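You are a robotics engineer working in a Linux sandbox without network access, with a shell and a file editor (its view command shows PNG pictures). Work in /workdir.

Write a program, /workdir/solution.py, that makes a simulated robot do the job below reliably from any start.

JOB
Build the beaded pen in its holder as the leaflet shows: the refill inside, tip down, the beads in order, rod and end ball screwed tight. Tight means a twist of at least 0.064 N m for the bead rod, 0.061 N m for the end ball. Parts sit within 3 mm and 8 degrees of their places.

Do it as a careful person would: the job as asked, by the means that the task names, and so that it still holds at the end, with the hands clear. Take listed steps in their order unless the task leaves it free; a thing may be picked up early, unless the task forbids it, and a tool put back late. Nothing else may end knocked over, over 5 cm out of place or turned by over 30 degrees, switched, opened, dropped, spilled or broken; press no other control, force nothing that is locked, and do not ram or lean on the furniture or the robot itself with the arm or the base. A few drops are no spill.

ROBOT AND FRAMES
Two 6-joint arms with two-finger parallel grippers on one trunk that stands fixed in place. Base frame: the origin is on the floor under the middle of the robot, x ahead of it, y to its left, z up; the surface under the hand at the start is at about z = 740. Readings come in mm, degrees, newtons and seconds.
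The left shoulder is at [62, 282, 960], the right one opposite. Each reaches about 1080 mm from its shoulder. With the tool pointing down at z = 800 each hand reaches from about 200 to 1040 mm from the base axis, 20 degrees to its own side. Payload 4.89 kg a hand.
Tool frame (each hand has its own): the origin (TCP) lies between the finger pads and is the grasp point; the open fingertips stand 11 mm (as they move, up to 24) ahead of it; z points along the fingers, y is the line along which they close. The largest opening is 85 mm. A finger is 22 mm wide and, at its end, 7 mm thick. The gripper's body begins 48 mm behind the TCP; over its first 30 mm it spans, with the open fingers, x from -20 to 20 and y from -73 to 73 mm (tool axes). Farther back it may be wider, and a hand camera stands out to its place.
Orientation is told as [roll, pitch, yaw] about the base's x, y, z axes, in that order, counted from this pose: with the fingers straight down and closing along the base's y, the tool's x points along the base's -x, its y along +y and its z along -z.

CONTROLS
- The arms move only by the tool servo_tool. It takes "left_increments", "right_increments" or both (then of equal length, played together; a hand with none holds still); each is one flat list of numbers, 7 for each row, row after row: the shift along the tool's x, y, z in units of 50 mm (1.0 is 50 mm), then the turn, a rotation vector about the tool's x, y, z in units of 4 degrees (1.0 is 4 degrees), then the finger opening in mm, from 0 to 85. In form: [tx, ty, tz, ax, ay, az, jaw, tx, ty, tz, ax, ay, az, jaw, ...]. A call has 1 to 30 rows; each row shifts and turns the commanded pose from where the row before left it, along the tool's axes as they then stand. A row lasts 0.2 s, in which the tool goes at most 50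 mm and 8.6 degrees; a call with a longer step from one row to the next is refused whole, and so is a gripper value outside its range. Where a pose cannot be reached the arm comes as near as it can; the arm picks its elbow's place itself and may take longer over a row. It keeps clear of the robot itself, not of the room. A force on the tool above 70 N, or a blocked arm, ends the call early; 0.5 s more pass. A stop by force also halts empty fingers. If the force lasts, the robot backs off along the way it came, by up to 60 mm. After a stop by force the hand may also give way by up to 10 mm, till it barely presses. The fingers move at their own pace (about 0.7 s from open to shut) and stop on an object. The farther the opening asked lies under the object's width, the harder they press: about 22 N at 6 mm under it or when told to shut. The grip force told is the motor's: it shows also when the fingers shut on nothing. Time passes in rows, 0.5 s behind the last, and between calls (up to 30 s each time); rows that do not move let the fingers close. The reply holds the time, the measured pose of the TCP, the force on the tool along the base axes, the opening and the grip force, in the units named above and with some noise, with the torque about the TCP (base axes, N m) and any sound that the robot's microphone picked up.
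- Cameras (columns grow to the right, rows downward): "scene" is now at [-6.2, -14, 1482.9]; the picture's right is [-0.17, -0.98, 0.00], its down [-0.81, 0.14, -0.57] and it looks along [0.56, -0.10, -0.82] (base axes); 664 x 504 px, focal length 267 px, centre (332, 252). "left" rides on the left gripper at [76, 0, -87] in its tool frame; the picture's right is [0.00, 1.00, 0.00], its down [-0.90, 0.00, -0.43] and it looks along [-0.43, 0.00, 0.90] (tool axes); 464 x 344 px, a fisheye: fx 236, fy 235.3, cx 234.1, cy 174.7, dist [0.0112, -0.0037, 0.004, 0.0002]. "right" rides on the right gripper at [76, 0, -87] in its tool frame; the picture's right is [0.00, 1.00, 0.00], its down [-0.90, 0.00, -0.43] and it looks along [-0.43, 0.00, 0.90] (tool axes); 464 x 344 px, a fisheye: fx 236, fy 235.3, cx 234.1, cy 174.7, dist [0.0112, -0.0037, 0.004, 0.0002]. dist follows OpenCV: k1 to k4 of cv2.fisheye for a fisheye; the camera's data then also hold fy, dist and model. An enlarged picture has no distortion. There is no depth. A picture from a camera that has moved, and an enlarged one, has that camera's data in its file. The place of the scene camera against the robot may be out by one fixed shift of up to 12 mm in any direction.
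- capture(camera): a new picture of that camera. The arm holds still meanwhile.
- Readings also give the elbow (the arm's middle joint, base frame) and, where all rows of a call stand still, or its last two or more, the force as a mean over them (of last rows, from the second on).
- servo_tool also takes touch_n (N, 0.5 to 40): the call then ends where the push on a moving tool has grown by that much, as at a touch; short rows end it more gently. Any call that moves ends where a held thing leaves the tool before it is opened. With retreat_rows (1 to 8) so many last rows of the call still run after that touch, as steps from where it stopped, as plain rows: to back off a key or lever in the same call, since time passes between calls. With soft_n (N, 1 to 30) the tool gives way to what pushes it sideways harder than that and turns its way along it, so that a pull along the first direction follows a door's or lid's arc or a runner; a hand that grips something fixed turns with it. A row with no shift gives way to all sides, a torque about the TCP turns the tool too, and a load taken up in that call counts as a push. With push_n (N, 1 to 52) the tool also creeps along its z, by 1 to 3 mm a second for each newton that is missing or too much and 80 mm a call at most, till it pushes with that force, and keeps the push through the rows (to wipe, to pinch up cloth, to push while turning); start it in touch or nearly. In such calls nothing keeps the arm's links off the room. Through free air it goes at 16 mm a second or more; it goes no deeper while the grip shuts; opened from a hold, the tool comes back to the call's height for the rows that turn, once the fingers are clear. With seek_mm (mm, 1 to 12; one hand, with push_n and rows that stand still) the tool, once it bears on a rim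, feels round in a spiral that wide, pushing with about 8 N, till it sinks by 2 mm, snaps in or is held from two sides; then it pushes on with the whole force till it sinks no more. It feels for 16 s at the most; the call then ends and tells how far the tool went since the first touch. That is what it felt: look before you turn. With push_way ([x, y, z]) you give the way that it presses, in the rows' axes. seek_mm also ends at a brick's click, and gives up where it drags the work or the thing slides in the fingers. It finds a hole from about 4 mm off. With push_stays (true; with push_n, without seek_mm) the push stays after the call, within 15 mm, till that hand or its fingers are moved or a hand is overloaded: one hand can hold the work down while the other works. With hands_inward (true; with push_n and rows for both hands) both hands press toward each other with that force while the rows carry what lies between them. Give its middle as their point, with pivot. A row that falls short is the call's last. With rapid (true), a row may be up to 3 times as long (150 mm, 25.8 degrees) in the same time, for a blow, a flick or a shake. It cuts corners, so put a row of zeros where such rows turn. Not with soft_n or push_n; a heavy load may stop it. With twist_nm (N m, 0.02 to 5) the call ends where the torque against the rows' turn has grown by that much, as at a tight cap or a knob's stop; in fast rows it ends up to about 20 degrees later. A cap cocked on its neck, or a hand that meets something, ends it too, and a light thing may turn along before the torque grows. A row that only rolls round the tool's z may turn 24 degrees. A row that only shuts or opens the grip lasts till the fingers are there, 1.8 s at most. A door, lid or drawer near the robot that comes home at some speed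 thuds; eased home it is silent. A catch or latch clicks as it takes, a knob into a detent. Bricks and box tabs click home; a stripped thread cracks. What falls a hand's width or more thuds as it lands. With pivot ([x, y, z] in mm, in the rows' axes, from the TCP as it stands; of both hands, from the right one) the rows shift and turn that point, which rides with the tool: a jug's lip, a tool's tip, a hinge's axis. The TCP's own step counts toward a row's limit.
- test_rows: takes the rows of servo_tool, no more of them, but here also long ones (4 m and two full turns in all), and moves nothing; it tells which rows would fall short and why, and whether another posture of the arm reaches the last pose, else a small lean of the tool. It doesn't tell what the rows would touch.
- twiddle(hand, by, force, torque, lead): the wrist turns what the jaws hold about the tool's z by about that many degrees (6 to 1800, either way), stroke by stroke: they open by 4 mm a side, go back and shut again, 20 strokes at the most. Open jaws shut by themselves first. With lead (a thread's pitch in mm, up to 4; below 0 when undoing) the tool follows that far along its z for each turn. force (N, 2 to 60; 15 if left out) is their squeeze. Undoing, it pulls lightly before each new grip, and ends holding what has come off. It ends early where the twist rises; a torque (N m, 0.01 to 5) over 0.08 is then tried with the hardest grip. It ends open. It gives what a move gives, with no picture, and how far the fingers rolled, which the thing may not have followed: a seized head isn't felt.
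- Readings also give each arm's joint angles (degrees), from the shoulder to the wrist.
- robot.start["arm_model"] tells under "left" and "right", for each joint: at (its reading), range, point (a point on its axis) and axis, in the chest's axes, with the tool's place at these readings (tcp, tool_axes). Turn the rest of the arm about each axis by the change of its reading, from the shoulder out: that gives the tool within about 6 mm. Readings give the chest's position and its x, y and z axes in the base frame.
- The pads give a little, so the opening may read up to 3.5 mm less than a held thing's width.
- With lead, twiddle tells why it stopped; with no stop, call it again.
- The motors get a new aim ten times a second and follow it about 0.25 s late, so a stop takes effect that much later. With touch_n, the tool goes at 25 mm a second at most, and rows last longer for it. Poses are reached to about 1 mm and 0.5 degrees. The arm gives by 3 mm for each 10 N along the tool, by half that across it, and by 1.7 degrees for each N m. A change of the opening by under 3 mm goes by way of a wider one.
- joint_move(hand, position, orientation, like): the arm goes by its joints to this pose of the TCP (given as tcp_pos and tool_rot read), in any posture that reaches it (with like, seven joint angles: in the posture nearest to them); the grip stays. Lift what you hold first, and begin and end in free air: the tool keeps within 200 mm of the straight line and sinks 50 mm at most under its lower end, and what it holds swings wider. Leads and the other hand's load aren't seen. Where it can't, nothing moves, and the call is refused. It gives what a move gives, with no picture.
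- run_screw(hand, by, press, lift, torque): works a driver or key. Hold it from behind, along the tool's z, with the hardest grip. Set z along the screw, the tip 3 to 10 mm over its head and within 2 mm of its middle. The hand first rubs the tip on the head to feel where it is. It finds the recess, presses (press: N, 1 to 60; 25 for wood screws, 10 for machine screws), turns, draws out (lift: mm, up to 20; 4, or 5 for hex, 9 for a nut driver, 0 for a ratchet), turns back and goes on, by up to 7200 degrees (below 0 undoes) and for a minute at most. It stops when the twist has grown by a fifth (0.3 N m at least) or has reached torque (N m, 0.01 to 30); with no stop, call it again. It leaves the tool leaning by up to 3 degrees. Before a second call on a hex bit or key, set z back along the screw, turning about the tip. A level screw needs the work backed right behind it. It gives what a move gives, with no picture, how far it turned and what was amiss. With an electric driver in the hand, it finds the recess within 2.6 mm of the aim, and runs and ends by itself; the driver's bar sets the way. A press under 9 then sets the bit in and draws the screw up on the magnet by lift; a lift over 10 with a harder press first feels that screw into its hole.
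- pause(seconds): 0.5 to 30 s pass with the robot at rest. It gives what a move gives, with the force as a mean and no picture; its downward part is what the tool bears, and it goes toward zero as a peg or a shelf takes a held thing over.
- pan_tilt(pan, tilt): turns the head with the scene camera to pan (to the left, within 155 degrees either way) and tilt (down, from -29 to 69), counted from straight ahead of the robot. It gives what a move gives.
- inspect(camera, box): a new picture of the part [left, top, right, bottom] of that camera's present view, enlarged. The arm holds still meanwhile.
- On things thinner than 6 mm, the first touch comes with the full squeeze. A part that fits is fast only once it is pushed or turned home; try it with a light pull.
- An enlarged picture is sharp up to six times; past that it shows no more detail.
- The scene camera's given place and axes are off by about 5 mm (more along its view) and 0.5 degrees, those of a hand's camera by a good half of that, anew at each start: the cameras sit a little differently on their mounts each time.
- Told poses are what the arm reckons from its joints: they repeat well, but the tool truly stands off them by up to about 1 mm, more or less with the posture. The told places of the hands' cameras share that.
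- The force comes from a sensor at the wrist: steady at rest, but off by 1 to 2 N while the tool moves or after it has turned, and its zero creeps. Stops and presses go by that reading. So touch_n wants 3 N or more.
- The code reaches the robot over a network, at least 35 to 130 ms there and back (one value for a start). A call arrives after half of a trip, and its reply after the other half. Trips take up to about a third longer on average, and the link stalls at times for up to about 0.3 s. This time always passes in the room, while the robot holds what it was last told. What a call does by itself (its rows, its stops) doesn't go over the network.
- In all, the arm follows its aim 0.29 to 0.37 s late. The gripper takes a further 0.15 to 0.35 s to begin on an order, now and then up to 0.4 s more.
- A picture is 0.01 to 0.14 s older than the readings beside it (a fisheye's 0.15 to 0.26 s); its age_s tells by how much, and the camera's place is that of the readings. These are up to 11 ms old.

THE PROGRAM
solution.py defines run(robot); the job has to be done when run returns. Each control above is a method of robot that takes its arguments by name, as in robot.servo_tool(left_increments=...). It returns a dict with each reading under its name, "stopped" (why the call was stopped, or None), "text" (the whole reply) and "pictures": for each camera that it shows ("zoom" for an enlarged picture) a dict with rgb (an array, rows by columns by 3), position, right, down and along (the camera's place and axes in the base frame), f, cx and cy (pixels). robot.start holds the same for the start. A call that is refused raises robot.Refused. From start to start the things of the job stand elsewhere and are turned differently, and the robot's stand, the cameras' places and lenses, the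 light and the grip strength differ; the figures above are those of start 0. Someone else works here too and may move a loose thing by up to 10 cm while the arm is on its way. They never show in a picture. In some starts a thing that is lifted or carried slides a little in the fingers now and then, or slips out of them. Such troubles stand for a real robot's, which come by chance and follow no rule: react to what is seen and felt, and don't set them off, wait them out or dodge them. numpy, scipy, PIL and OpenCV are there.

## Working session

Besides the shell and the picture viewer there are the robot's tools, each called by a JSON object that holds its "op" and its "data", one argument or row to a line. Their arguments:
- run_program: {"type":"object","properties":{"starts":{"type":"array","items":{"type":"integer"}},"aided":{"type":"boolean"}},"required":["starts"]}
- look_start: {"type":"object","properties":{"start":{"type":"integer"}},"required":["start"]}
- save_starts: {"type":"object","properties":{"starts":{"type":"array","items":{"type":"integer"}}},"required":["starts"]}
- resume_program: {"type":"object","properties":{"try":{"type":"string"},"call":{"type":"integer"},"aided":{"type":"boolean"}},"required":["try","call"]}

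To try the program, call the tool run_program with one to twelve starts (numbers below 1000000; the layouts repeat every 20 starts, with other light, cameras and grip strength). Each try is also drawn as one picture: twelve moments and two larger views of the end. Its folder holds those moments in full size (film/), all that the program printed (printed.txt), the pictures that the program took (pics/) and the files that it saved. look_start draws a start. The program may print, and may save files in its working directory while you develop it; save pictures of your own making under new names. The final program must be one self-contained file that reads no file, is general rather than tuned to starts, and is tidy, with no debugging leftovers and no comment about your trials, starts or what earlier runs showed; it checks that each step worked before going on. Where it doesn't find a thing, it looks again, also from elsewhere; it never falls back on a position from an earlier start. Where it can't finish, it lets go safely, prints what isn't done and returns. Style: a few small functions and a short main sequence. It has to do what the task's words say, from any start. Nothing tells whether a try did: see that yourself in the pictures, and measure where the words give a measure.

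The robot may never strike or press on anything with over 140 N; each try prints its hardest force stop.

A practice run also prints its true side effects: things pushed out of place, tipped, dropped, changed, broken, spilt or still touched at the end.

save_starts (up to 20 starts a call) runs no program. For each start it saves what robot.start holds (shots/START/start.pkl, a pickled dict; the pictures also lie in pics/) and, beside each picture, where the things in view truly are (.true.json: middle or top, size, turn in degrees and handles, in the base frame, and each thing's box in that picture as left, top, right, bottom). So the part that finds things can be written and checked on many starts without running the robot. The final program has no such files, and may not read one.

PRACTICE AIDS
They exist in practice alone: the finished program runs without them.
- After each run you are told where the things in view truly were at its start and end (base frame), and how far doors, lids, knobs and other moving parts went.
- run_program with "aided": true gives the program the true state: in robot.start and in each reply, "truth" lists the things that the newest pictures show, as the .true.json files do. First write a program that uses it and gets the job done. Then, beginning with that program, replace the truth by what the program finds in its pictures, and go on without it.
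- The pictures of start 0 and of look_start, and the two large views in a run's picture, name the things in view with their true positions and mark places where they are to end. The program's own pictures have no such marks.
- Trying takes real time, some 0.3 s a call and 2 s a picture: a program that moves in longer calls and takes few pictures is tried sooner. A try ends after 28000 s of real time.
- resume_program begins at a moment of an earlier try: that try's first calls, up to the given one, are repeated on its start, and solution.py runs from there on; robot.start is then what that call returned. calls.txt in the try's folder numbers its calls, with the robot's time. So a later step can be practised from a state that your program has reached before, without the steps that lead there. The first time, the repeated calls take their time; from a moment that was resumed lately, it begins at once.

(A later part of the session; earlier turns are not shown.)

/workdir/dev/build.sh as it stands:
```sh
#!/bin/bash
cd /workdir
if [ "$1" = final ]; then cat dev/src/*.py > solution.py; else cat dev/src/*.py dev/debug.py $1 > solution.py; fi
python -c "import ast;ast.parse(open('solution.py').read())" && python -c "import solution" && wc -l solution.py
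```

```bash
cd /workdir && cat dev/src/g_steps.py; cat dev/debug.py
```

```text
# ---------------------------------------------------------------- finding and picking a part

def postures(bench, part, ray, standing):
    """How a part seen as that patch may rest: its marked point and the poses to try."""
    height = part.kept + part.mark if standing else np.interp(part.mark, *np.array(part.shape.body).T)
    spot = at_height(ray, bench.table + height)
    turns = [np.eye(4)] if standing else [pose(turn=UP * a) @ pose(turn=(0, 90, 0)) for a in range(0, 360, 20)]
    if standing and part.shape is BARREL:
        turns = spun(np.eye(4))
    elif not standing and part.length < 20:
        turns = [np.eye(4)] + turns[:9] * (not part.shape.balls)
    return spot, [pin(turn, UP * part.mark, spot) for turn in turns]


def examine(bench, part, ray, standing):
    """Look closely at a patch; returns the part's pose."""
    spot, guesses = postures(bench, part, ray, standing)
    long = part.length > 20
    middle = apply(guesses[0], UP * part.length * 0.6) if long and standing else spot
    looks = bench.views(middle, (50 if standing else 95) if long else 30, near=110 if long else 70)
    views, shape, floor = list(islice(looks, 2)), replace(part.shape, middle=part.mark), -np.inf
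    if long and standing:
        reach, floor = (8, 8, 2, 4, 4, 12 * (part.shape is BARREL)), bench.table + 37 * (part.shape is not ROD)
    elif standing and not part.shape.balls:
        reach = (8, 8, 10, 4, 4, 0)
    elif part.shape.balls:
        shape, reach = replace(part.shape, rings=[]), (8, 8, 10, 0, 0, 0)
    else:
        reach = (8, 8, 5, 8, 8, 14)
    frame, match = best_fit(views, shape, guesses, reach, floor=floor)
    if match < 0.52 or not bench.shows(views, apply(frame, UP * part.mark), part):
        raise Trouble("that is not the part")
    if not part.shape.balls or (part.shape is BALL and standing):
        return frame
    while (hole := bore(views, frame, part.shape))[1] < 0.55 and len(views) < 5:
        views.append(next(looks))
    return locate(views, part.shape, hole[0], (0.4, 0.4, 0.4, 5, 5, 5))[0]


def find(bench, part, afresh):
    """The part's pose. Where the last survey does not lead to it, the table is surveyed again."""
    if afresh:
        survey(bench)
    for ray, standing in product(sightings(bench, part)[:2 + afresh], (True, False)[:1 + afresh]):
        with suppress(Trouble):
            frame = examine(bench, part, ray, standing)
            note_part(bench, part, frame)
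            return frame
    raise Trouble("it is not to be seen")


def upright(part, held):
    """The part's pose in the hand; one with two like ends is taken the way up that suits."""
    if part.length < 20 and not part.screwed and held[2, 2] > 0.4 * held[0, 2]:
        return pin(held @ pose(turn=(180, 0, 0)), UP * part.hold, apply(held, UP * part.hold))
    return held


def grips(bench, part, frame):
    """Ways to grip the part that let the hand stand it upright, each with a cost."""
    hexagonal = part.shape is BARREL and frame[2, 2] > 0.9
    first = heading(frame[:3, 1] if hexagonal else frame[:3, 2])
    for yaw, pitch in product(first + np.arange(0, 360, 60 if hexagonal else 10), (0, -12, -24, -33, 12, 24, 36, 48, 60)):
        tool = aim(yaw, pitch)
        x, y, z = upright(part, inv(tool) @ frame)[:3, 2]
        lean = np.degrees(np.arctan2(x, -z))
        if abs(y) < 0.2 and -56 < lean < 95:
            cost = (abs((yaw - bench.facing + 180) % 360 - 180) / 200 + abs(pitch) / 40 + abs(y) * 6
                    + abs(lean) / (10 if part.screwed else 25) + 2 * (lean < -25))
            for aside, depth in product((0, -3.5, 3.5, -7, 7), (17, 18.5, 20, 21.5, 22.5)):
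                yield (cost + aside ** 2 / 25 + (depth - 17) ** 2 / 12,
                       pin(tool, (aside, 0, depth), apply(frame, UP * part.hold)))


def pick(bench, part, frame):
    """Grip the part and lift it; returns its pose in the hand."""
    hand, spot, jaw = bench.hand, apply(frame, UP * part.hold), part.width + 8
    blocks = [b for b in bench.blocks(part.name) if b not in bench.things.get("pegs", ()) or norm(b[:2] - spot[:2]) > 12]
    grip = bench.go(roomiest(grips(bench, part, frame), blocks, gripper(jaw), 8), jaw, above=35)
    now, match = locate([hand.look(spot, 25)], part.shape, frame, (1.5, 1.5, 0, 0, 0, 0), floor=spot[2] - 25)
    if match < 0.3:
        raise Trouble("it is no longer where it was")
    grip = pose(now[:3, 3] - frame[:3, 3]) @ grip
    hand.reach(grip, touch_n=5)
    bench.picked = grip
    hand.reach(jaw=0, rest=3)
    if not part.width - 4 < hand.width < part.width + 3:
        raise Trouble("the fingers missed it")
    held = upright(part, inv(hand.tool) @ now)
    del bench.things[part.name]
    bench.map.erase(apply(frame, UP * part.mark))
    hand.reach(raised(hand.goal, 45 if part.length > 20 else 25), stride=15, rest=0)
    return pose((0, -apply(held, UP * part.hold)[1], 0)) @ held


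# ---------------------------------------------------------------- putting it on the pen

def mouth(bench):
    """The shape that takes the next part, the height of its foot and the height of its top."""
    base = bench.built[0 if len(bench.built) < 3 else 2] if bench.built else None
    return (base.shape, base.seat, base.seat + base.length) if base else (POST, 0, POST.middle)


def lean_pen(bench, point):
    """The pen has play in its socket: lean its axis so that it passes through the point."""
    pivot = apply(bench.holder, UP * 30)
    bench.pen = pin(swing(UP, point - pivot) @ bench.holder, UP * 30, pivot)


def measure_mouth(bench, views):
    """Refine the pen's lean from the outline of what takes the next part."""
    shape, foot, top = mouth(bench)
    shape = replace(upon(shape, foot, [(p.shape, p.seat) for p in bench.built]), middle=top - foot)
    frame, match = locate(views, shape, bench.pen @ pose(UP * foot), (1.6, 1.6, 0.3, 0, 0, 0), floor=bench.table + top - 30)
    if match > 0.5:
        lean_pen(bench, apply(frame, UP * shape.middle))


def measure_held(bench, part, held):
    """The part's pose in the hand as it is now, for it may have slid, and the picture of it."""
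    hand = bench.hand
    view = hand.look(apply(hand.tool @ held, UP * (part.length / 2 - 6)), 48 if part.length > 20 else 24)
    shape, roll = replace(part.shape, middle=part.hold), 12 if part.shape is ROUND else 2
    frame, match = locate([view], shape, hand.tool @ held, (3, 0.8, 3, roll, 10, roll), axes=hand.tool)
    if match < 0.6:
        wider = best_fit([view], shape, spun(hand.tool @ held), (8, 0.8, 8, roll, 30, roll), axes=hand.tool)
        frame, match = max((frame, match + 0.05), wider, key=lambda fit: fit[1])
    if match < 0.35:
        raise Trouble("it does not show in the fingers")
    return inv(hand.tool) @ frame, view


def over_pen(bench, part, held, height, yaw):
    """The tool's pose that holds the part on the pen's axis with its foot at that height."""
    tool = bench.pen @ pose(UP * height) @ inv(held)
    spin = yaw - yaw_of(tool)
    if part.shape is BARREL:
        spin = round(spin / 60) * 60
    return bench.pen @ pose(UP * height, UP * spin) @ inv(held)


def overlap(bench, held):
    """How far the held part reaches past the top of what takes it."""
    return mouth(bench)[2] - (inv(bench.pen) @ bench.hand.tool @ held)[2, 3]


def rock(bench):
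    """Press lightly while circling and rocking, so that the barrel's corners find the socket's."""
    hand, socket = bench.hand, bench.holder @ pose(UP * POST.middle)
    sways = [pose(0.7 * np.array([np.cos(n), np.sin(n), 0]), UP * 6 * np.sin(n * np.pi / 7)) for n in range(28)]
    hand.move(*[socket @ sway @ inv(socket) @ hand.goal for sway in sways], hand.goal,
              push_n=5, push_way=[float(v) for v in -hand.goal[2, :3]])


def insert(bench, part, held):
    """Carry the part to the pen, line it up and lower it until it is well engaged."""
    hand, top = bench.hand, mouth(bench)[2]
    lowest = max(part.seat + 4, top - 58) if part.length < 20 and not part.screwed else max(part.seat - 2, top - 57)
    options = [(abs(turn - 50 * part.screwed) / 100, over_pen(bench, part, held, lowest, bench.facing + turn))
               for turn in range(-180, 180, 20)]
    load = [apply(held, UP * z) + (0, 0, part.radius) for z in np.linspace(0, part.length, 8)]
    yaw = yaw_of(bench.go(roomiest(options, bench.blocks("pen", "post"), gripper(part.width), 40), 0,
                          above=bench.tall + 17 - lowest, load=load))
    for nudge in ((0, 0), (0, 0), (1.2, 0), (-1.2, 0), (0, 1), (0, -1), (2.4, 0), (-2.4, 0)):
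        held, view = measure_held(bench, part, held)
        if bench.built:
            measure_mouth(bench, [view])
        shift = pose(apply(aim(yaw), (*nudge, 0)))
        hand.reach(shift @ over_pen(bench, part, held, bench.tall + 4, yaw))
        hand.move(shift @ over_pen(bench, part, held, lowest, yaw), touch_n=4)
        if part.shape is BARREL and 10 < overlap(bench, held) < part.enter:
            rock(bench)
        if overlap(bench, held) > part.enter:
            return held
        hand.reach(over_pen(bench, part, held, bench.tall + 17, yaw), stride=15, rest=2)
    raise Trouble("it does not go on")


def catch_thread(bench):
    """Give the held part a first turn on its thread, so that it stays when it is let go."""
    hand = bench.hand
    if angle(hand.tool[:3, 2], -UP) < 15:
        turns = [bench.pen @ pose(-UP * a / 300, -UP * a) @ inv(bench.pen) for a in range(7, 155, 7)]
        hand.move(*[turn @ hand.goal for turn in turns])


def put_back(bench, part):
    """Return what the fingers still hold to where it came from."""
    hand = bench.hand
    if hand.jaw == 0 and hand.width > 1.5:
        with suppress(Trouble):
            bench.go([bench.picked], 0, above=45, load=[(0, 0, 20 + part.hold)])
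            hand.move(bench.picked, touch_n=4)


def let_go(bench, part):
    """Open the fingers and lift them clear."""
    hand = bench.hand
    hand.move(jaw=max(hand.jaw, part.width + 8), rest=3)
    hand.move(raised(hand.goal, 30), stride=15, rest=0)


def on_pen(bench, part):
    """Look at the pen; returns how far above its seat the part is, or None if it is not on it."""
    shape = upon(part.shape, part.seat, [(p.shape, p.seat) for p in bench.built])
    bench.built.append(part)
    try:
        views = list(islice(bench.views(apply(bench.pen, UP * (bench.tall + max(part.seat, bench.tall - 75)) / 2), 45), 2))
        frame, match = locate(views, shape, bench.pen @ pose(UP * (part.seat + 1)), (5, 5, 5, 2, 2, 0), floor=bench.table + 56)
        if match < 0.5 or not bench.shows(views, apply(frame, UP * part.mark), part):
            return None
        lean_pen(bench, apply(frame, UP * (part.length if part.length > 20 else part.hold)))
        if not part.screwed:
            measure_mouth(bench, views)
        return frame[2, 3] - bench.table - part.seat
    finally:
        bench.built.pop()


def tighten(bench, part):
    """Grip the part on its axis and turn it; returns whether the twist rose."""
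    hand = bench.hand
    level = part.seat + (20 if part.shape is ROD else 3) + FINGERTIP
    grip = bench.pen @ pose(UP * level) @ inv(pose(turn=turn_of(bench.holder))) @ aim(bench.facing + 60)
    bench.go([grip], 22, above=part.seat + part.length + 45 - level)
    hand.reach(grip, touch_n=5)
    for _ in range(4):
        if stopped := hand.read(bench.robot.twiddle(hand="right", by=1800, force=20, torque=0.1,
                                                    lead=1.0 if part.shape is ROD else 0.5)):
            return "twist" in stopped
    return False


def add(bench, part):
    """Put one part on the pen, and try again for as long as it is not seen in its place."""
    rise = None
    for attempt in range(12):
        tight, bench.picked = not part.screwed, None
        try:
            if rise is not None and part.screwed:
                tight = tighten(bench, part)
            elif rise is None:
                insert(bench, part, pick(bench, part, find(bench, part, afresh=attempt > 0)))
                if part.screwed:
                    catch_thread(bench)
        except Trouble:
            put_back(bench, part)
        if bench.picked is not None or rise is not None:
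            let_go(bench, part)
            with suppress(Trouble):
                rise = on_pen(bench, part)
        if tight and rise is not None and abs(rise) < 2.2:
            return bench.built.append(part)
    raise Trouble(f"the {part.name} could not be put in its place")


def run(robot):
    bench = Bench(robot)
    try:
        set_up(bench)
        for part in STEPS:
            add(bench, part)
    except (Trouble, robot.Refused) as trouble:
        print("Not done:", ", ".join(part.name for part in STEPS[len(bench.built):]), "-", trouble)
    bench.hand.move(raised(bench.hand.goal, max(1050 - bench.hand.goal[2, 3], 0)))

# ==== DEV ONLY
import time as _time, pickle as _pickle, os as _os, sys as _sys
from PIL import Image as _I, ImageDraw as _D
np.set_printoptions(precision=2, suppress=True, linewidth=200)
_S = dict(n=0, part='', calls=0, bench=None, trouble=0)
_print, _logf = print, open('log.txt', 'w')
def print(*a, **k):
    _print(*a, **k, file=_logf, flush=True)
    if str(a[0]).startswith(('END', 'Not done')): _print(*a)
def _ov(view, shape, frame, floor, text, guess):
    im = _I.fromarray((255 * (view.rgb / 255) ** .75).astype(np.uint8)); D = _D.Draw(im)
    for fr, c in ((guess, (0, 90, 255)), (frame, (0, 255, 0))):
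        for u, v in view.pixels(outline(view, shape, fr, floor)[0]): D.rectangle([u, v, u + (c[1] > 200), v + (c[1] > 200)], fill=c)
    D.text((3, 3), text, fill=(255, 0, 255)); return im
_locate = locate
def locate(views, shape, guess, reach, axes=np.eye(4), floor=-np.inf):
    f, m = _locate(views, shape, guess, reach, axes, floor)
    fr = _sys._getframe(1); who = fr.f_code.co_name
    while who.startswith(('<', 'best_fit')): fr = fr.f_back; who = fr.f_code.co_name
    _S['n'] += 1; mid = UP * shape.middle
    d = (apply(f, mid) - apply(guess, mid)) @ axes[:3, :3]; t = turn_of(f @ inv(guess)) @ axes[:3, :3]
    if m > .45 or who != 'examine': print(f"    fit{_S['n']} {who} m={m:.2f} at", apply(f, mid), 'tilt %.1f' % angle(f[:3, 2], UP), 'd', d, t.round(1))
    if who != 'calibrate' and (m > .45 or who != 'examine'):
        for i, v in enumerate(views): _ov(v, shape, f, floor, f"{_S['n']} {_S['part']} {who} {m:.2f}", guess).save(f"fit{_S['n']:03d}{'ab'[i%2]}_{who}.jpg", quality=88)
    return f, m
_bore = bore
def bore(*a, **k):
    r = _bore(*a, **k); print('    bore', r[0][:3, 2], round(r[1], 2)); return r
_read = Hand.read
def _r(self, reply):
    s = _read(self, reply)
    ex = [l for l in reply['text'].split('\n') if l.startswith(('heard', 'fingers', 'strokes'))]
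    if s or ex: print('    !', _S['calls'], 'TOUCH' if s and 'changed by as much' in s else s, ex, self.tool[:3, 3], 'F', reply[self.side + '_force'], 'w', self.width)
    return s
Hand.read = _r
_reach = Hand.reach
def _rc(self, *g, **k):
    try: return _reach(self, *g, **k)
    except Trouble as t:
        print('    REACH', t, 'goal', g[-1][:3, 3] if g else None, 'yaw %.0f' % yaw_of(g[-1]) if g else None, 'tool', self.tool[:3, 3], 'yaw %.0f' % yaw_of(self.tool), _S['last'].get('right_joint angles')); raise
Hand.reach = _rc
_shows = Bench.shows
def _sh(self, views, point, part):
    r = _shows(self, views, point, part); o = []
    for view in views:
        spread = RNG.uniform(-1, 1, (1, 200, 2)) @ view.camera[:3, :2].T * min(part.radius * 0.65, 5)
        o.append((np.median(tints(view.sample(view.rgb, point + spread)[0]), 0) - self.map.wood)[:2])
    print('    tint', part.name, r, *o); return r
Bench.shows = _sh
_Sinit = Survey.__init__
_COL = np.array([(230,200,150),(190,160,110),(90,110,140),(0,0,0),(255,255,255),(200,200,200),(100,40,10),(255,120,0),(180,160,0),(255,255,0),(0,255,0),(0,200,200),(0,0,255),(255,0,150),(150,0,255)], np.uint8)
def _si(self, views, around):
    _Sinit(self, views, around); _S['n'] += 1
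    _I.fromarray(_COL[self.labels].transpose(1, 0, 2)[::-1, ::-1]).save(f"fit{_S['n']:03d}_survey.png"); print('    survey', _S['n'], 'wood', self.wood)
Survey.__init__ = _si
def _trace(name, after=None):
    f = globals()[name]
    def g(bench, *a, **k):
        _S['bench'] = bench
        if a and isinstance(a[0], Part): _S['part'] = a[0].name
        print(f"[{_S['calls']}] {name} {_S['part']}")
        if name in ('add', 'insert', 'screw', 'check', 'pick'):
            st = {k: v for k, v in vars(bench).items() if k not in ('robot', 'hand', 'map', 'built')}
            if hasattr(bench.map, 'labels'): bench.map.labels = bench.map.labels.astype(np.uint8)
            if name == 'add': _pickle.dump((st, len(bench.built), bench.hand.fix, bench.hand.mount, None, vars(bench.map)), __import__('gzip').open(f"state{_S['calls']:03d}.pkl.gz", 'wb'))
        try: r = f(bench, *a, **k)
        except Trouble as t: print(f"  TROUBLE in {name} {_S['part']} [{_S['calls']}]: {t}"); _S['trouble'] += 1; raise
        if after: after(bench, r)
        return r
    globals()[name] = g
def _held(b, h):
    p = [s for s in STEPS if s.name == _S['part']][0]
    print('    tool', b.hand.tool[:3, 3], 'yaw %.0f' % yaw_of(b.hand.tool), 'tilt %.0f' % angle(-b.hand.tool[:3, 2], UP), 'w', b.hand.width, 'held', apply(h, UP * p.hold), h[:3, 2], 'foot', apply(inv(b.pen) @ b.hand.tool @ h, (0, 0, 0)))
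_trace('calibrate', lambda b, r: print('    holder', b.holder[:3, 3], heading(b.holder[:3, 0]).round(1), 'fix', b.hand.fix[:3, 3], turn_of(b.hand.fix), 'facing', b.facing))
_trace('survey'); _trace('find'); _trace('add'); _trace('pick', _held); _trace('insert', _held); _trace('tighten', lambda b, r: print('    tight', r)); _trace('put_back'); _trace('catch_thread'); _trace('rock', lambda b, r: print('    rocked', b.hand.tool[:3, 3], _S['last']['right_force'], b.hand.width))
_trace('on_pen', lambda b, r: print('    RISE', _S['part'], r and round(r, 2), 'lean %.1f' % angle(b.pen[:3, 2], UP), ''))
class _Robot:
    def __init__(s, r): s._r = r; s.start = r.start; s.Refused = r.Refused
    def __getattr__(s, n):
        f = getattr(s._r, n)
        def g(**k):
            _S['calls'] += 1; r = f(**k)
            if n == 'test_rows':
                if 'short' in r['text']: print('    cannot', r['text'][29:130])
                return r
            _S['last'] = r; _S['t'] = r.get('time_s', _S.get('t')); return r
        return g
_run = run
def run(robot):
    t0 = _time.time(); _run(_Robot(robot)); print('END built', len(_S['bench'].built), 'troubles', _S['trouble'], 'calls', _S['calls'], 'time', _S['t'], 'real %.0f' % (_time.time() - t0), 'cpu %.0f' % _time.process_time())
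```

```bash
cd /workdir && dev/build.sh
```

```text
1125 solution.py
```

{"op": "run_program", "data": {
  "starts": [35,27,29,26,33,21,23,24,28,31]
}}

```text
start 35: the program ran to its end; ended at 482 s after 300 calls; force stops 0; side effects: none; picture: runs/022_start35/film.png
truly, at the start (base frame, mm): pen barrel middle [421.0, 217.0, 785.0], turned -32.0 degrees; ink refill middle [461.0, 194.0, 785.0], turned -32.0 degrees; pink bead middle [674.0, -12.0, 747.0], turned -105.0 degrees; gold spacer middle [620.0, -131.0, 757.0], turned -31.0 degrees; dotted bead middle [496.0, -117.0, 748.0], turned -97.0 degrees; gold spacer middle [726.0, -136.0, 757.0], turned -31.0 degrees; yellow bead middle [810.0, -39.0, 748.0], turned -49.0 degrees; bead rod middle [499.0, 168.0, 790.0], turned -32.0 degrees; end ball middle [660.0, -155.0, 760.0], turned -31.0 degrees; beaded pen leaflet middle [687.0, 225.0, 873.0], turned -49.0 degrees; purple bead middle [701.0, -179.0, 761.0], turned -31.0 degrees; pen parts rack middle [459.0, 193.0, 758.0], turned -32.0 degrees; green bead middle [645.0, -88.0, 761.0], turned -31.0 degrees; bead board middle [686.0, -112.0, 749.0], turned -31.0 degrees; green tape middle [788.0, -337.0, 749.0], turned -155.0 degrees; eraser middle [841.0, -284.0, 748.0], turned -37.0 degrees
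truly, at the end (base frame, mm): pen barrel middle [565.0, 42.0, 787.0], turned -45.0 degrees; ink refill middle [554.0, 155.0, 743.0], turned 98.0 degrees; pink bead middle [674.0, -12.0, 747.0], turned -105.0 degrees; gold spacer middle [620.0, -131.0, 757.0], turned -31.0 degrees; dotted bead middle [496.0, -117.0, 748.0], turned -97.0 degrees; gold spacer middle [726.0, -136.0, 757.0], turned -31.0 degrees; yellow bead middle [810.0, -39.0, 748.0], turned -49.0 degrees; bead rod middle [499.0, 168.0, 790.0], turned -32.0 degrees; end ball middle [660.0, -155.0, 760.0], turned -31.0 degrees; beaded pen leaflet middle [687.0, 225.0, 873.0], turned -49.0 degrees; green bead middle [645.0, -88.0, 761.0], turned -31.0 degrees; bead board middle [686.0, -112.0, 749.0], turned -31.0 degrees; pen parts rack middle [459.0, 193.0, 758.0], turned -32.0 degrees; purple bead middle [701.0, -179.0, 761.0], turned -31.0 degrees
truly, parts that move: club box left front ear turns from 90 (shut) to 0 (open) degrees: -0 at the start, -0 to -0 on the way, -0 at the end
Not done: refill, bead rod, pink bead, first spacer, dotted bead, second spacer, yellow bead, end ball - the refill could not be put in its place
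END built 1 troubles 13 calls 300 time 481.9 real 762 cpu 149

start 27: the program ran to its end; ended at 618 s after 307 calls; force stops 0; side effects: none; picture: runs/022_start27/film.png
truly, at the start (base frame, mm): pen barrel middle [638.0, 203.0, 785.0], turned -68.0 degrees; ink refill middle [656.0, 161.0, 785.0], turned -68.0 degrees; pink bead middle [784.0, -89.0, 755.0], turned -100.0 degrees; dotted bead middle [779.0, 47.0, 748.0], turned 171.0 degrees; yellow bead middle [795.0, -245.0, 747.0], turned 162.0 degrees; bead rod middle [673.0, 117.0, 790.0], turned -68.0 degrees; purple bead middle [760.0, -226.0, 761.0], turned -62.0 degrees; pen parts rack middle [655.0, 161.0, 758.0], turned -68.0 degrees; green bead middle [761.0, -120.0, 761.0], turned -62.0 degrees; bead board middle [783.0, -161.0, 749.0], turned -62.0 degrees; beaded pen leaflet middle [872.0, 262.0, 873.0], turned -33.0 degrees; green tape middle [929.0, -337.0, 749.0], turned -155.0 degrees
truly, at the end (base frame, mm): pen barrel middle [706.0, 42.0, 787.0], turned -108.0 degrees; ink refill middle [706.0, 42.0, 800.0], turned -81.0 degrees; pink bead middle [706.0, 41.0, 853.0], turned 171.0 degrees; gold spacer middle [706.0, 42.0, 885.0], turned -66.0 degrees; dotted bead middle [706.0, 41.0, 874.0], turned 103.0 degrees; gold spacer middle [706.0, 41.0, 863.0], turned -65.0 degrees; yellow bead middle [706.0, 41.0, 895.0], turned 103.0 degrees; bead rod middle [706.0, 42.0, 864.0], turned -27.0 degrees; end ball middle [706.0, 42.0, 908.0], turned -67.0 degrees; green bead middle [761.0, -120.0, 761.0], turned -62.0 degrees; bead board middle [782.0, -161.0, 749.0], turned -62.0 degrees; beaded pen leaflet middle [872.0, 262.0, 873.0], turned -33.0 degrees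; pen parts rack middle [656.0, 161.0, 758.0], turned -68.0 degrees; purple bead middle [760.0, -226.0, 761.0], turned -62.0 degrees
truly, parts that move: club box left front ear turns from 90 (shut) to 0 (open) degrees: -0 at the start, -0 to -0 on the way, -0 at the end; club box left side turns from 90 (shut) to 0 (open) degrees: 0 at the start, 0 to 0 on the way, 0 at the end; club box left back ear turns from 90 (shut) to 0 (open) degrees: 0 at the start, 0 to 0 on the way, 0 at the end; club box left lid wing turns from 90 (shut) to 0 (open) degrees: 0 at the start, 0 to 0 on the way, 0 at the end; club box inner wall turns from 90 (shut) to 0 (open) degrees: -0 at the start, -0 to -0 on the way, -0 at the end; club box wall top turns from 90 (shut) to 0 (open) degrees: -0 at the start, -0 to -0 on the way, -0 at the end
END built 9 troubles 0 calls 307 time 617.6 real 931 cpu 39

start 29: the program ran to its end; ended at 578 s after 302 calls; force stops 0; side effects: none; picture: runs/022_start29/film.png
truly, at the start (base frame, mm): pen barrel middle [416.0, 180.0, 785.0], turned -69.0 degrees; ink refill middle [434.0, 138.0, 785.0], turned -69.0 degrees; pink bead middle [519.0, 315.0, 747.0], turned -122.0 degrees; gold spacer middle [622.0, 73.0, 757.0], turned -54.0 degrees; dotted bead middle [494.0, 44.0, 748.0], turned 22.0 degrees; gold spacer middle [718.0, 27.0, 757.0], turned -54.0 degrees; yellow bead middle [596.0, 97.0, 747.0], turned 172.0 degrees; bead rod middle [449.0, 94.0, 790.0], turned -69.0 degrees; end ball middle [650.0, 35.0, 760.0], turned -54.0 degrees; beaded pen leaflet middle [747.0, 352.0, 873.0], turned -48.0 degrees; purple bead middle [678.0, -3.0, 761.0], turned -54.0 degrees; green tape middle [788.0, -195.0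, 749.0], turned -155.0 degrees; pen parts rack middle [432.0, 138.0, 758.0], turned -69.0 degrees; bead board middle [690.0, 65.0, 749.0], turned -54.0 degrees; green bead middle [662.0, 102.0, 761.0], turned -54.0 degrees; eraser middle [841.0, -142.0, 748.0], turned -37.0 degrees
truly, at the end (base frame, mm): pen barrel middle [565.0, 183.0, 787.0], turned -50.0 degrees; ink refill middle [565.0, 184.0, 800.0], turned -69.0 degrees; pink bead middle [565.0, 183.0, 853.0], turned -124.0 degrees; gold spacer middle [565.0, 183.0, 863.0], turned -55.0 degrees; dotted bead middle [565.0, 183.0, 874.0], turned 26.0 degrees; gold spacer middle [565.0, 183.0, 885.0], turned -51.0 degrees; yellow bead middle [565.0, 183.0, 895.0], turned 84.0 degrees; bead rod middle [565.0, 183.0, 864.0], turned -31.0 degrees; end ball middle [565.0, 183.0, 908.0], turned -54.0 degrees; pen parts rack middle [432.0, 138.0, 758.0], turned -69.0 degrees; beaded pen leaflet middle [747.0, 352.0, 873.0], turned -48.0 degrees; green bead middle [662.0, 102.0, 761.0], turned -54.0 degrees; bead board middle [690.0, 65.0, 749.0], turned -54.0 degrees; purple bead middle [678.0, -3.0, 761.0], turned -54.0 degrees
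truly, parts that move: club box left front ear turns from 90 (shut) to 0 (open) degrees: -0 at the start, -0 to -0 on the way, -0 at the end; club box left side turns from 90 (shut) to 0 (open) degrees: 0 at the start, 0 to 0 on the way, 0 at the end
END built 9 troubles 0 calls 302 time 577.5 real 923 cpu 39

start 26: the program ran to its end; ended at 617 s after 325 calls; force stops 0; side effects: none; picture: runs/022_start26/film.png
truly, at the start (base frame, mm): pen barrel middle [377.0, 268.0, 785.0], turned -96.0 degrees; ink refill middle [373.0, 223.0, 785.0], turned -96.0 degrees; pink bead middle [534.0, -229.0, 747.0], turned 68.0 degrees; gold spacer middle [301.0, 92.0, 757.0], turned -88.0 degrees; dotted bead middle [521.0, 134.0, 748.0], turned -156.0 degrees; gold spacer middle [355.0, 0.0, 757.0], turned -88.0 degrees; yellow bead middle [462.0, -220.0, 747.0], turned 31.0 degrees; bead rod middle [367.0, 177.0, 790.0], turned -96.0 degrees; end ball middle [303.0, 45.0, 760.0], turned -88.0 degrees; notepad middle [519.0, -345.0, 748.0], turned -94.0 degrees; eraser middle [444.0, -345.0, 748.0], turned -82.0 degrees; club box left lid wing middle [598.0, -447.0, 741.0], turned to 0.0 degrees (shut 90.0, open 0.0); club box left back ear middle [521.0, -436.0, 741.0], turned to 0.0 degrees (shut 90.0, open 0.0); blue ribbon spool middle [809.0, -235.0, 754.0], turned 90.0 degrees; pen parts rack middle [372.0, 224.0, 758.0], turned -96.0 degrees; beaded pen leaflet middle [725.0, 84.0, 873.0], turned -95.0 degrees
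truly, at the end (base frame, mm): pen barrel middle [479.0, 80.0, 787.0], turned -93.0 degrees; pink bead middle [479.0, 80.0, 853.0], turned 67.0 degrees; gold spacer middle [478.0, 80.0, 885.0], turned -86.0 degrees; dotted bead middle [478.0, 80.0, 874.0], turned -174.0 degrees; gold spacer middle [478.0, 80.0, 863.0], turned -90.0 degrees; yellow bead middle [478.0, 80.0, 895.0], turned 21.0 degrees; bead rod middle [479.0, 80.0, 864.0], turned -62.0 degrees; end ball middle [479.0, 80.0, 908.0], turned -99.0 degrees; green bead middle [351.0, 94.0, 761.0], turned -88.0 degrees; bead board middle [353.0, 47.0, 749.0], turned -88.0 degrees; purple bead middle [305.0, -2.0, 761.0], turned -88.0 degrees; beaded pen leaflet middle [725.0, 84.0, 873.0], turned -95.0 degrees; pen parts rack middle [372.0, 223.0, 758.0], turned -96.0 degrees
truly, parts that move: club box left lid wing turns from 90 (shut) to 0 (open) degrees: 0 at the start, 0 to 0 on the way, 0 at the end; club box left back ear turns from 90 (shut) to 0 (open) degrees: 0 at the start, 0 to 0 on the way, 0 at the end; club box left side turns from 90 (shut) to 0 (open) degrees: 0 at the start, 0 to 0 on the way, 0 at the end; club box left front ear turns from 90 (shut) to 0 (open) degrees: -0 at the start, -0 to -0 on the way, -0 at the end
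END built 9 troubles 0 calls 325 time 616.5 real 960 cpu 41

start 33: the program ran to its end; ended at 592 s after 331 calls; force stops 0; side effects: none; picture: runs/022_start33/film.png
truly, at the start (base frame, mm): pen barrel middle [444.0, -39.0, 785.0], turned -61.0 degrees; ink refill middle [467.0, -79.0, 785.0], turned -61.0 degrees; pink bead middle [348.0, -449.0, 747.0], turned 90.0 degrees; gold spacer middle [398.0, -433.0, 757.0], turned -81.0 degrees; dotted bead middle [560.0, -355.0, 748.0], turned 141.0 degrees; gold spacer middle [463.0, -517.0, 757.0], turned -81.0 degrees; yellow bead middle [343.0, -370.0, 747.0], turned -16.0 degrees; bead rod middle [489.0, -120.0, 790.0], turned -61.0 degrees; end ball middle [406.0, -479.0, 760.0], turned -81.0 degrees; purple bead middle [413.0, -525.0, 761.0], turned -81.0 degrees; green bead middle [447.0, -425.0, 761.0], turned -81.0 degrees; bead board middle [455.0, -471.0, 749.0], turned -81.0 degrees; pen parts rack middle [466.0, -79.0, 758.0], turned -61.0 degrees; eraser middle [444.0, -695.0, 748.0], turned -82.0 degrees; notepad middle [519.0, -695.0, 748.0], turned -94.0 degrees; green tape middle [369.0, -695.0, 749.0], turned 160.0 degrees
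truly, at the end (base frame, mm): pen barrel middle [479.0, -270.0, 788.0], turned -92.0 degrees; pink bead middle [480.0, -269.0, 853.0], turned 83.0 degrees; gold spacer middle [480.0, -269.0, 885.0], turned -89.0 degrees; dotted bead middle [480.0, -269.0, 874.0], turned 147.0 degrees; gold spacer middle [480.0, -269.0, 863.0], turned -93.0 degrees; yellow bead middle [480.0, -268.0, 895.0], turned -22.0 degrees; bead rod middle [480.0, -269.0, 864.0], turned -24.0 degrees; end ball middle [480.0, -268.0, 908.0], turned -90.0 degrees; pen parts rack middle [466.0, -79.0, 758.0], turned -61.0 degrees; green bead middle [447.0, -424.0, 761.0], turned -81.0 degrees; beaded pen leaflet middle [771.0, -252.0, 873.0], turned -81.0 degrees; bead board middle [455.0, -471.0, 749.0], turned -81.0 degrees; purple bead middle [413.0, -525.0, 761.0], turned -81.0 degrees
truly, parts that move: club box left side turns from 90 (shut) to 0 (open) degrees: 0 at the start, 0 to 0 on the way, 0 at the end; club box left front ear turns from 90 (shut) to 0 (open) degrees: -0 at the start, -0 to -0 on the way, -0 at the end
END built 9 troubles 0 calls 331 time 591.8 real 935 cpu 39

start 21: the program ran to its end; ended at 825 s after 453 calls; force stops 0; side effects: none; picture: runs/022_start21/film.png
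truly, at the start (base frame, mm): pen barrel middle [451.0, 155.0, 785.0], turned -55.0 degrees; ink refill middle [478.0, 119.0, 785.0], turned -55.0 degrees; pink bead middle [568.0, -159.0, 747.0], turned 4.0 degrees; gold spacer middle [634.0, -169.0, 757.0], turned -60.0 degrees; dotted bead middle [480.0, -114.0, 748.0], turned -173.0 degrees; yellow bead middle [519.0, 16.0, 747.0], turned -29.0 degrees; bead rod middle [503.0, 80.0, 790.0], turned -55.0 degrees; end ball middle [657.0, -209.0, 760.0], turned -60.0 degrees; purple bead middle [681.0, -250.0, 761.0], turned -60.0 degrees; green bead middle [677.0, -144.0, 761.0], turned -60.0 degrees; bead board middle [700.0, -184.0, 749.0], turned -60.0 degrees; pen parts rack middle [477.0, 118.0, 758.0], turned -55.0 degrees; beaded pen leaflet middle [742.0, 138.0, 873.0], turned -53.0 degrees; green tape middle [823.0, -372.0, 749.0], turned -155.0 degrees; eraser middle [876.0, -319.0, 748.0], turned -37.0 degrees; club box left front ear middle [881.0, -442.0, 741.0], turned to -0.0 degrees (shut 90.0, open 0.0)
truly, at the end (base frame, mm): pen barrel middle [600.0, 6.0, 788.0], turned -47.0 degrees; ink refill middle [600.0, 7.0, 800.0], turned -66.0 degrees; pink bead middle [600.0, 7.0, 853.0], turned 6.0 degrees; gold spacer middle [600.0, 8.0, 885.0], turned -69.0 degrees; dotted bead middle [600.0, 8.0, 874.0], turned -173.0 degrees; gold spacer middle [600.0, 8.0, 863.0], turned -67.0 degrees; yellow bead middle [600.0, 8.0, 895.0], turned -33.0 degrees; bead rod middle [600.0, 8.0, 864.0], turned 15.0 degrees; end ball middle [600.0, 8.0, 908.0], turned -76.0 degrees; beaded pen leaflet middle [742.0, 138.0, 873.0], turned -53.0 degrees; pen parts rack middle [477.0, 118.0, 758.0], turned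 -55.0 degrees; green bead middle [677.0, -144.0, 761.0], turned -60.0 degrees; bead board middle [700.0, -184.0, 749.0], turned -60.0 degrees; purple bead middle [681.0, -250.0, 761.0], turned -60.0 degrees
truly, parts that move: club box left front ear turns from 90 (shut) to 0 (open) degrees: -0 at the start, -0 to -0 on the way, -0 at the end; club box left side turns from 90 (shut) to 0 (open) degrees: 0 at the start, 0 to 0 on the way, 0 at the end
END built 9 troubles 3 calls 453 time 824.5 real 1275 cpu 110

start 23: the program ran to its end; ended at 709 s after 382 calls; force stops 0; side effects: none; picture: runs/022_start23/film.png
truly, at the start (base frame, mm): pen barrel middle [413.0, 25.0, 785.0], turned -41.0 degrees; ink refill middle [449.0, -4.0, 785.0], turned -41.0 degrees; pink bead middle [800.0, -131.0, 747.0], turned -124.0 degrees; gold spacer middle [610.0, -29.0, 757.0], turned -62.0 degrees; dotted bead middle [832.0, -100.0, 748.0], turned 105.0 degrees; gold spacer middle [698.0, -89.0, 757.0], turned -62.0 degrees; yellow bead middle [561.0, 123.0, 747.0], turned -140.0 degrees; bead rod middle [483.0, -35.0, 790.0], turned -41.0 degrees; end ball middle [632.0, -70.0, 760.0], turned -62.0 degrees; purple bead middle [653.0, -112.0, 761.0], turned -62.0 degrees; beaded pen leaflet middle [748.0, 241.0, 873.0], turned -32.0 degrees; green tape middle [823.0, -301.0, 749.0], turned -155.0 degrees; pen parts rack middle [447.0, -4.0, 758.0], turned -41.0 degrees; green bead middle [654.0, -6.0, 761.0], turned -62.0 degrees; eraser middle [876.0, -248.0, 748.0], turned -37.0 degrees; bead board middle [676.0, -47.0, 749.0], turned -62.0 degrees
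truly, at the end (base frame, mm): pen barrel middle [600.0, 77.0, 787.0], turned -48.0 degrees; ink refill middle [600.0, 78.0, 800.0], turned -129.0 degrees; pink bead middle [600.0, 76.0, 853.0], turned -120.0 degrees; gold spacer middle [601.0, 76.0, 885.0], turned -61.0 degrees; dotted bead middle [601.0, 77.0, 874.0], turned 102.0 degrees; gold spacer middle [601.0, 77.0, 863.0], turned -52.0 degrees; yellow bead middle [600.0, 76.0, 895.0], turned -49.0 degrees; bead rod middle [600.0, 77.0, 864.0], turned -12.0 degrees; end ball middle [600.0, 77.0, 908.0], turned -76.0 degrees; beaded pen leaflet middle [748.0, 241.0, 873.0], turned -32.0 degrees; green bead middle [654.0, -6.0, 761.0], turned -62.0 degrees; pen parts rack middle [447.0, -4.0, 758.0], turned -41.0 degrees; bead board middle [676.0, -47.0, 749.0], turned -62.0 degrees; purple bead middle [653.0, -112.0, 761.0], turned -62.0 degrees
truly, parts that move: club box left front ear turns from 90 (shut) to 0 (open) degrees: -0 at the start, -0 to -0 on the way, -0 at the end; club box left side turns from 90 (shut) to 0 (open) degrees: 0 at the start, 0 to 0 on the way, 0 at the end; club box left back ear turns from 90 (shut) to 0 (open) degrees: 0 at the start, 0 to 0 on the way, 0 at the end; club box left lid wing turns from 90 (shut) to 0 (open) degrees: 0 at the start, 0 to 0 on the way, 0 at the end
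END built 9 troubles 3 calls 382 time 709.0 real 1079 cpu 47

start 24: the program ran to its end; ended at 586 s after 304 calls; force stops 0; side effects: none; picture: runs/022_start24/film.png
truly, at the start (base frame, mm): pen barrel middle [472.0, 288.0, 785.0], turned -39.0 degrees; ink refill middle [509.0, 261.0, 785.0], turned -39.0 degrees; pink bead middle [378.0, 111.0, 747.0], turned 151.0 degrees; gold spacer middle [509.0, -25.0, 757.0], turned -55.0 degrees; dotted bead middle [657.0, 91.0, 748.0], turned -107.0 degrees; gold spacer middle [604.0, -73.0, 757.0], turned -55.0 degrees; yellow bead middle [607.0, -153.0, 747.0], turned 43.0 degrees; bead rod middle [544.0, 231.0, 790.0], turned -39.0 degrees; end ball middle [536.0, -63.0, 760.0], turned -55.0 degrees; beaded pen leaflet middle [723.0, 343.0, 873.0], turned -34.0 degrees; purple bead middle [563.0, -102.0, 761.0], turned -55.0 degrees; pen parts rack middle [507.0, 260.0, 758.0], turned -39.0 degrees; bead board middle [577.0, -35.0, 749.0], turned -55.0 degrees; green bead middle [550.0, 4.0, 761.0], turned -55.0 degrees; green tape middle [788.0, -266.0, 749.0], turned -155.0 degrees
truly, at the end (base frame, mm): pen barrel middle [565.0, 112.0, 787.0], turned -50.0 degrees; pink bead middle [565.0, 112.0, 853.0], turned 151.0 degrees; gold spacer middle [565.0, 112.0, 885.0], turned -50.0 degrees; dotted bead middle [565.0, 112.0, 874.0], turned -110.0 degrees; gold spacer middle [565.0, 112.0, 863.0], turned -50.0 degrees; yellow bead middle [565.0, 112.0, 895.0], turned 38.0 degrees; bead rod middle [565.0, 112.0, 864.0], turned -6.0 degrees; end ball middle [565.0, 112.0, 908.0], turned -66.0 degrees; green bead middle [550.0, 4.0, 761.0], turned -55.0 degrees; bead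 board middle [578.0, -35.0, 749.0], turned -55.0 degrees; purple bead middle [563.0, -102.0, 761.0], turned -55.0 degrees; beaded pen leaflet middle [723.0, 343.0, 873.0], turned -34.0 degrees; pen parts rack middle [508.0, 259.0, 758.0], turned -39.0 degrees
truly, parts that move: club box left front ear turns from 90 (shut) to 0 (open) degrees: -0 at the start, -0 to -0 on the way, -0 at the end
END built 9 troubles 0 calls 304 time 586.1 real 916 cpu 38

start 28: the program ran to its end; ended at 595 s after 314 calls; force stops 0; side effects: none; picture: runs/022_start28/film.png
truly, at the start (base frame, mm): pen barrel middle [345.0, 3.0, 785.0], turned -9.0 degrees; ink refill middle [390.0, -3.0, 785.0], turned -9.0 degrees; pink bead middle [520.0, -216.0, 747.0], turned -97.0 degrees; gold spacer middle [618.0, -187.0, 757.0], turned -48.0 degrees; dotted bead middle [491.0, -122.0, 748.0], turned 135.0 degrees; yellow bead middle [633.0, -265.0, 747.0], turned 111.0 degrees; bead rod middle [436.0, -11.0, 790.0], turned -9.0 degrees; end ball middle [649.0, -222.0, 760.0], turned -48.0 degrees; beaded pen leaflet middle [731.0, 55.0, 873.0], turned -48.0 degrees; purple bead middle [681.0, -257.0, 761.0], turned -48.0 degrees; pen parts rack middle [390.0, -4.0, 758.0], turned -9.0 degrees; green bead middle [655.0, -154.0, 761.0], turned -48.0 degrees; bead board middle [686.0, -188.0, 749.0], turned -48.0 degrees; green tape middle [823.0, -443.0, 749.0], turned -155.0 degrees
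truly, at the end (base frame, mm): pen barrel middle [600.0, -64.0, 787.0], turned 12.0 degrees; ink refill middle [600.0, -65.0, 800.0], turned -5.0 degrees; pink bead middle [601.0, -65.0, 853.0], turned -93.0 degrees; gold spacer middle [601.0, -65.0, 885.0], turned -45.0 degrees; dotted bead middle [601.0, -65.0, 874.0], turned 136.0 degrees; gold spacer middle [601.0, -65.0, 863.0], turned -50.0 degrees; yellow bead middle [601.0, -65.0, 895.0], turned 111.0 degrees; bead rod middle [601.0, -65.0, 864.0], turned 28.0 degrees; end ball middle [601.0, -65.0, 908.0], turned -55.0 degrees; beaded pen leaflet middle [731.0, 55.0, 873.0], turned -48.0 degrees; green bead middle [655.0, -154.0, 761.0], turned -48.0 degrees; bead board middle [686.0, -188.0, 749.0], turned -48.0 degrees; purple bead middle [681.0, -257.0, 761.0], turned -48.0 degrees; pen parts rack middle [390.0, -4.0, 758.0], turned -8.0 degrees
truly, parts that move: club box left front ear turns from 90 (shut) to 0 (open) degrees: -0 at the start, -0 to -0 on the way, -0 at the end; club box left side turns from 90 (shut) to 0 (open) degrees: 0 at the start, 0 to 0 on the way, 0 at the end
END built 9 troubles 1 calls 314 time 594.5 real 934 cpu 40

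start 31: the program ran to its end; ended at 674 s after 356 calls; force stops 0; side effects: none; picture: runs/022_start31/film.png
truly, at the start (base frame, mm): pen barrel middle [393.0, 169.0, 785.0], turned -75.0 degrees; ink refill middle [406.0, 125.0, 785.0], turned -75.0 degrees; pink bead middle [332.0, -149.0, 747.0], turned -124.0 degrees; gold spacer middle [433.0, 5.0, 757.0], turned -86.0 degrees; dotted bead middle [544.0, 98.0, 748.0], turned -165.0 degrees; gold spacer middle [489.0, -86.0, 757.0], turned -86.0 degrees; yellow bead middle [329.0, -25.0, 747.0], turned 30.0 degrees; bead rod middle [417.0, 80.0, 790.0], turned -75.0 degrees; end ball middle [436.0, -42.0, 760.0], turned -86.0 degrees; beaded pen leaflet middle [757.0, 137.0, 873.0], turned -91.0 degrees; notepad middle [519.0, -345.0, 748.0], turned -94.0 degrees; purple bead middle [439.0, -89.0, 761.0], turned -86.0 degrees; pen parts rack middle [405.0, 125.0, 758.0], turned -75.0 degrees; eraser middle [444.0, -345.0, 748.0], turned -82.0 degrees; bead board middle [486.0, -39.0, 749.0], turned -86.0 degrees; green bead middle [483.0, 8.0, 761.0], turned -86.0 degrees
truly, at the end (base frame, mm): pen barrel middle [479.0, 80.0, 787.0], turned -94.0 degrees; ink refill middle [479.0, 80.0, 800.0], turned -96.0 degrees; pink bead middle [479.0, 80.0, 853.0], turned -131.0 degrees; gold spacer middle [478.0, 80.0, 885.0], turned -90.0 degrees; dotted bead middle [479.0, 80.0, 874.0], turned -137.0 degrees; gold spacer middle [479.0, 80.0, 863.0], turned -65.0 degrees; yellow bead middle [478.0, 80.0, 895.0], turned 27.0 degrees; bead rod middle [479.0, 80.0, 864.0], turned -41.0 degrees; end ball middle [479.0, 80.0, 908.0], turned -92.0 degrees; green bead middle [483.0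, 8.0, 761.0], turned -86.0 degrees; purple bead middle [439.0, -89.0, 761.0], turned -86.0 degrees; bead board middle [486.0, -39.0, 749.0], turned -86.0 degrees; pen parts rack middle [405.0, 125.0, 758.0], turned -75.0 degrees; beaded pen leaflet middle [757.0, 137.0, 873.0], turned -91.0 degrees
truly, parts that move: club box left back ear turns from 90 (shut) to 0 (open) degrees: 0 at the start, 0 to 0 on the way, 0 at the end; club box left front ear turns from 90 (shut) to 0 (open) degrees: -0 at the start, -0 to -0 on the way, -0 at the end; club box left side turns from 90 (shut) to 0 (open) degrees: 0 at the start, 0 to 0 on the way, 0 at the end; club box inner wall turns from 90 (shut) to 0 (open) degrees: -0 at the start, -0 to -0 on the way, -0 at the end; club box wall top turns from 90 (shut) to 0 (open) degrees: -0 at the start, -0 to -0 on the way, -0 at the end
END built 9 troubles 2 calls 356 time 674.2 real 1046 cpu 57
```

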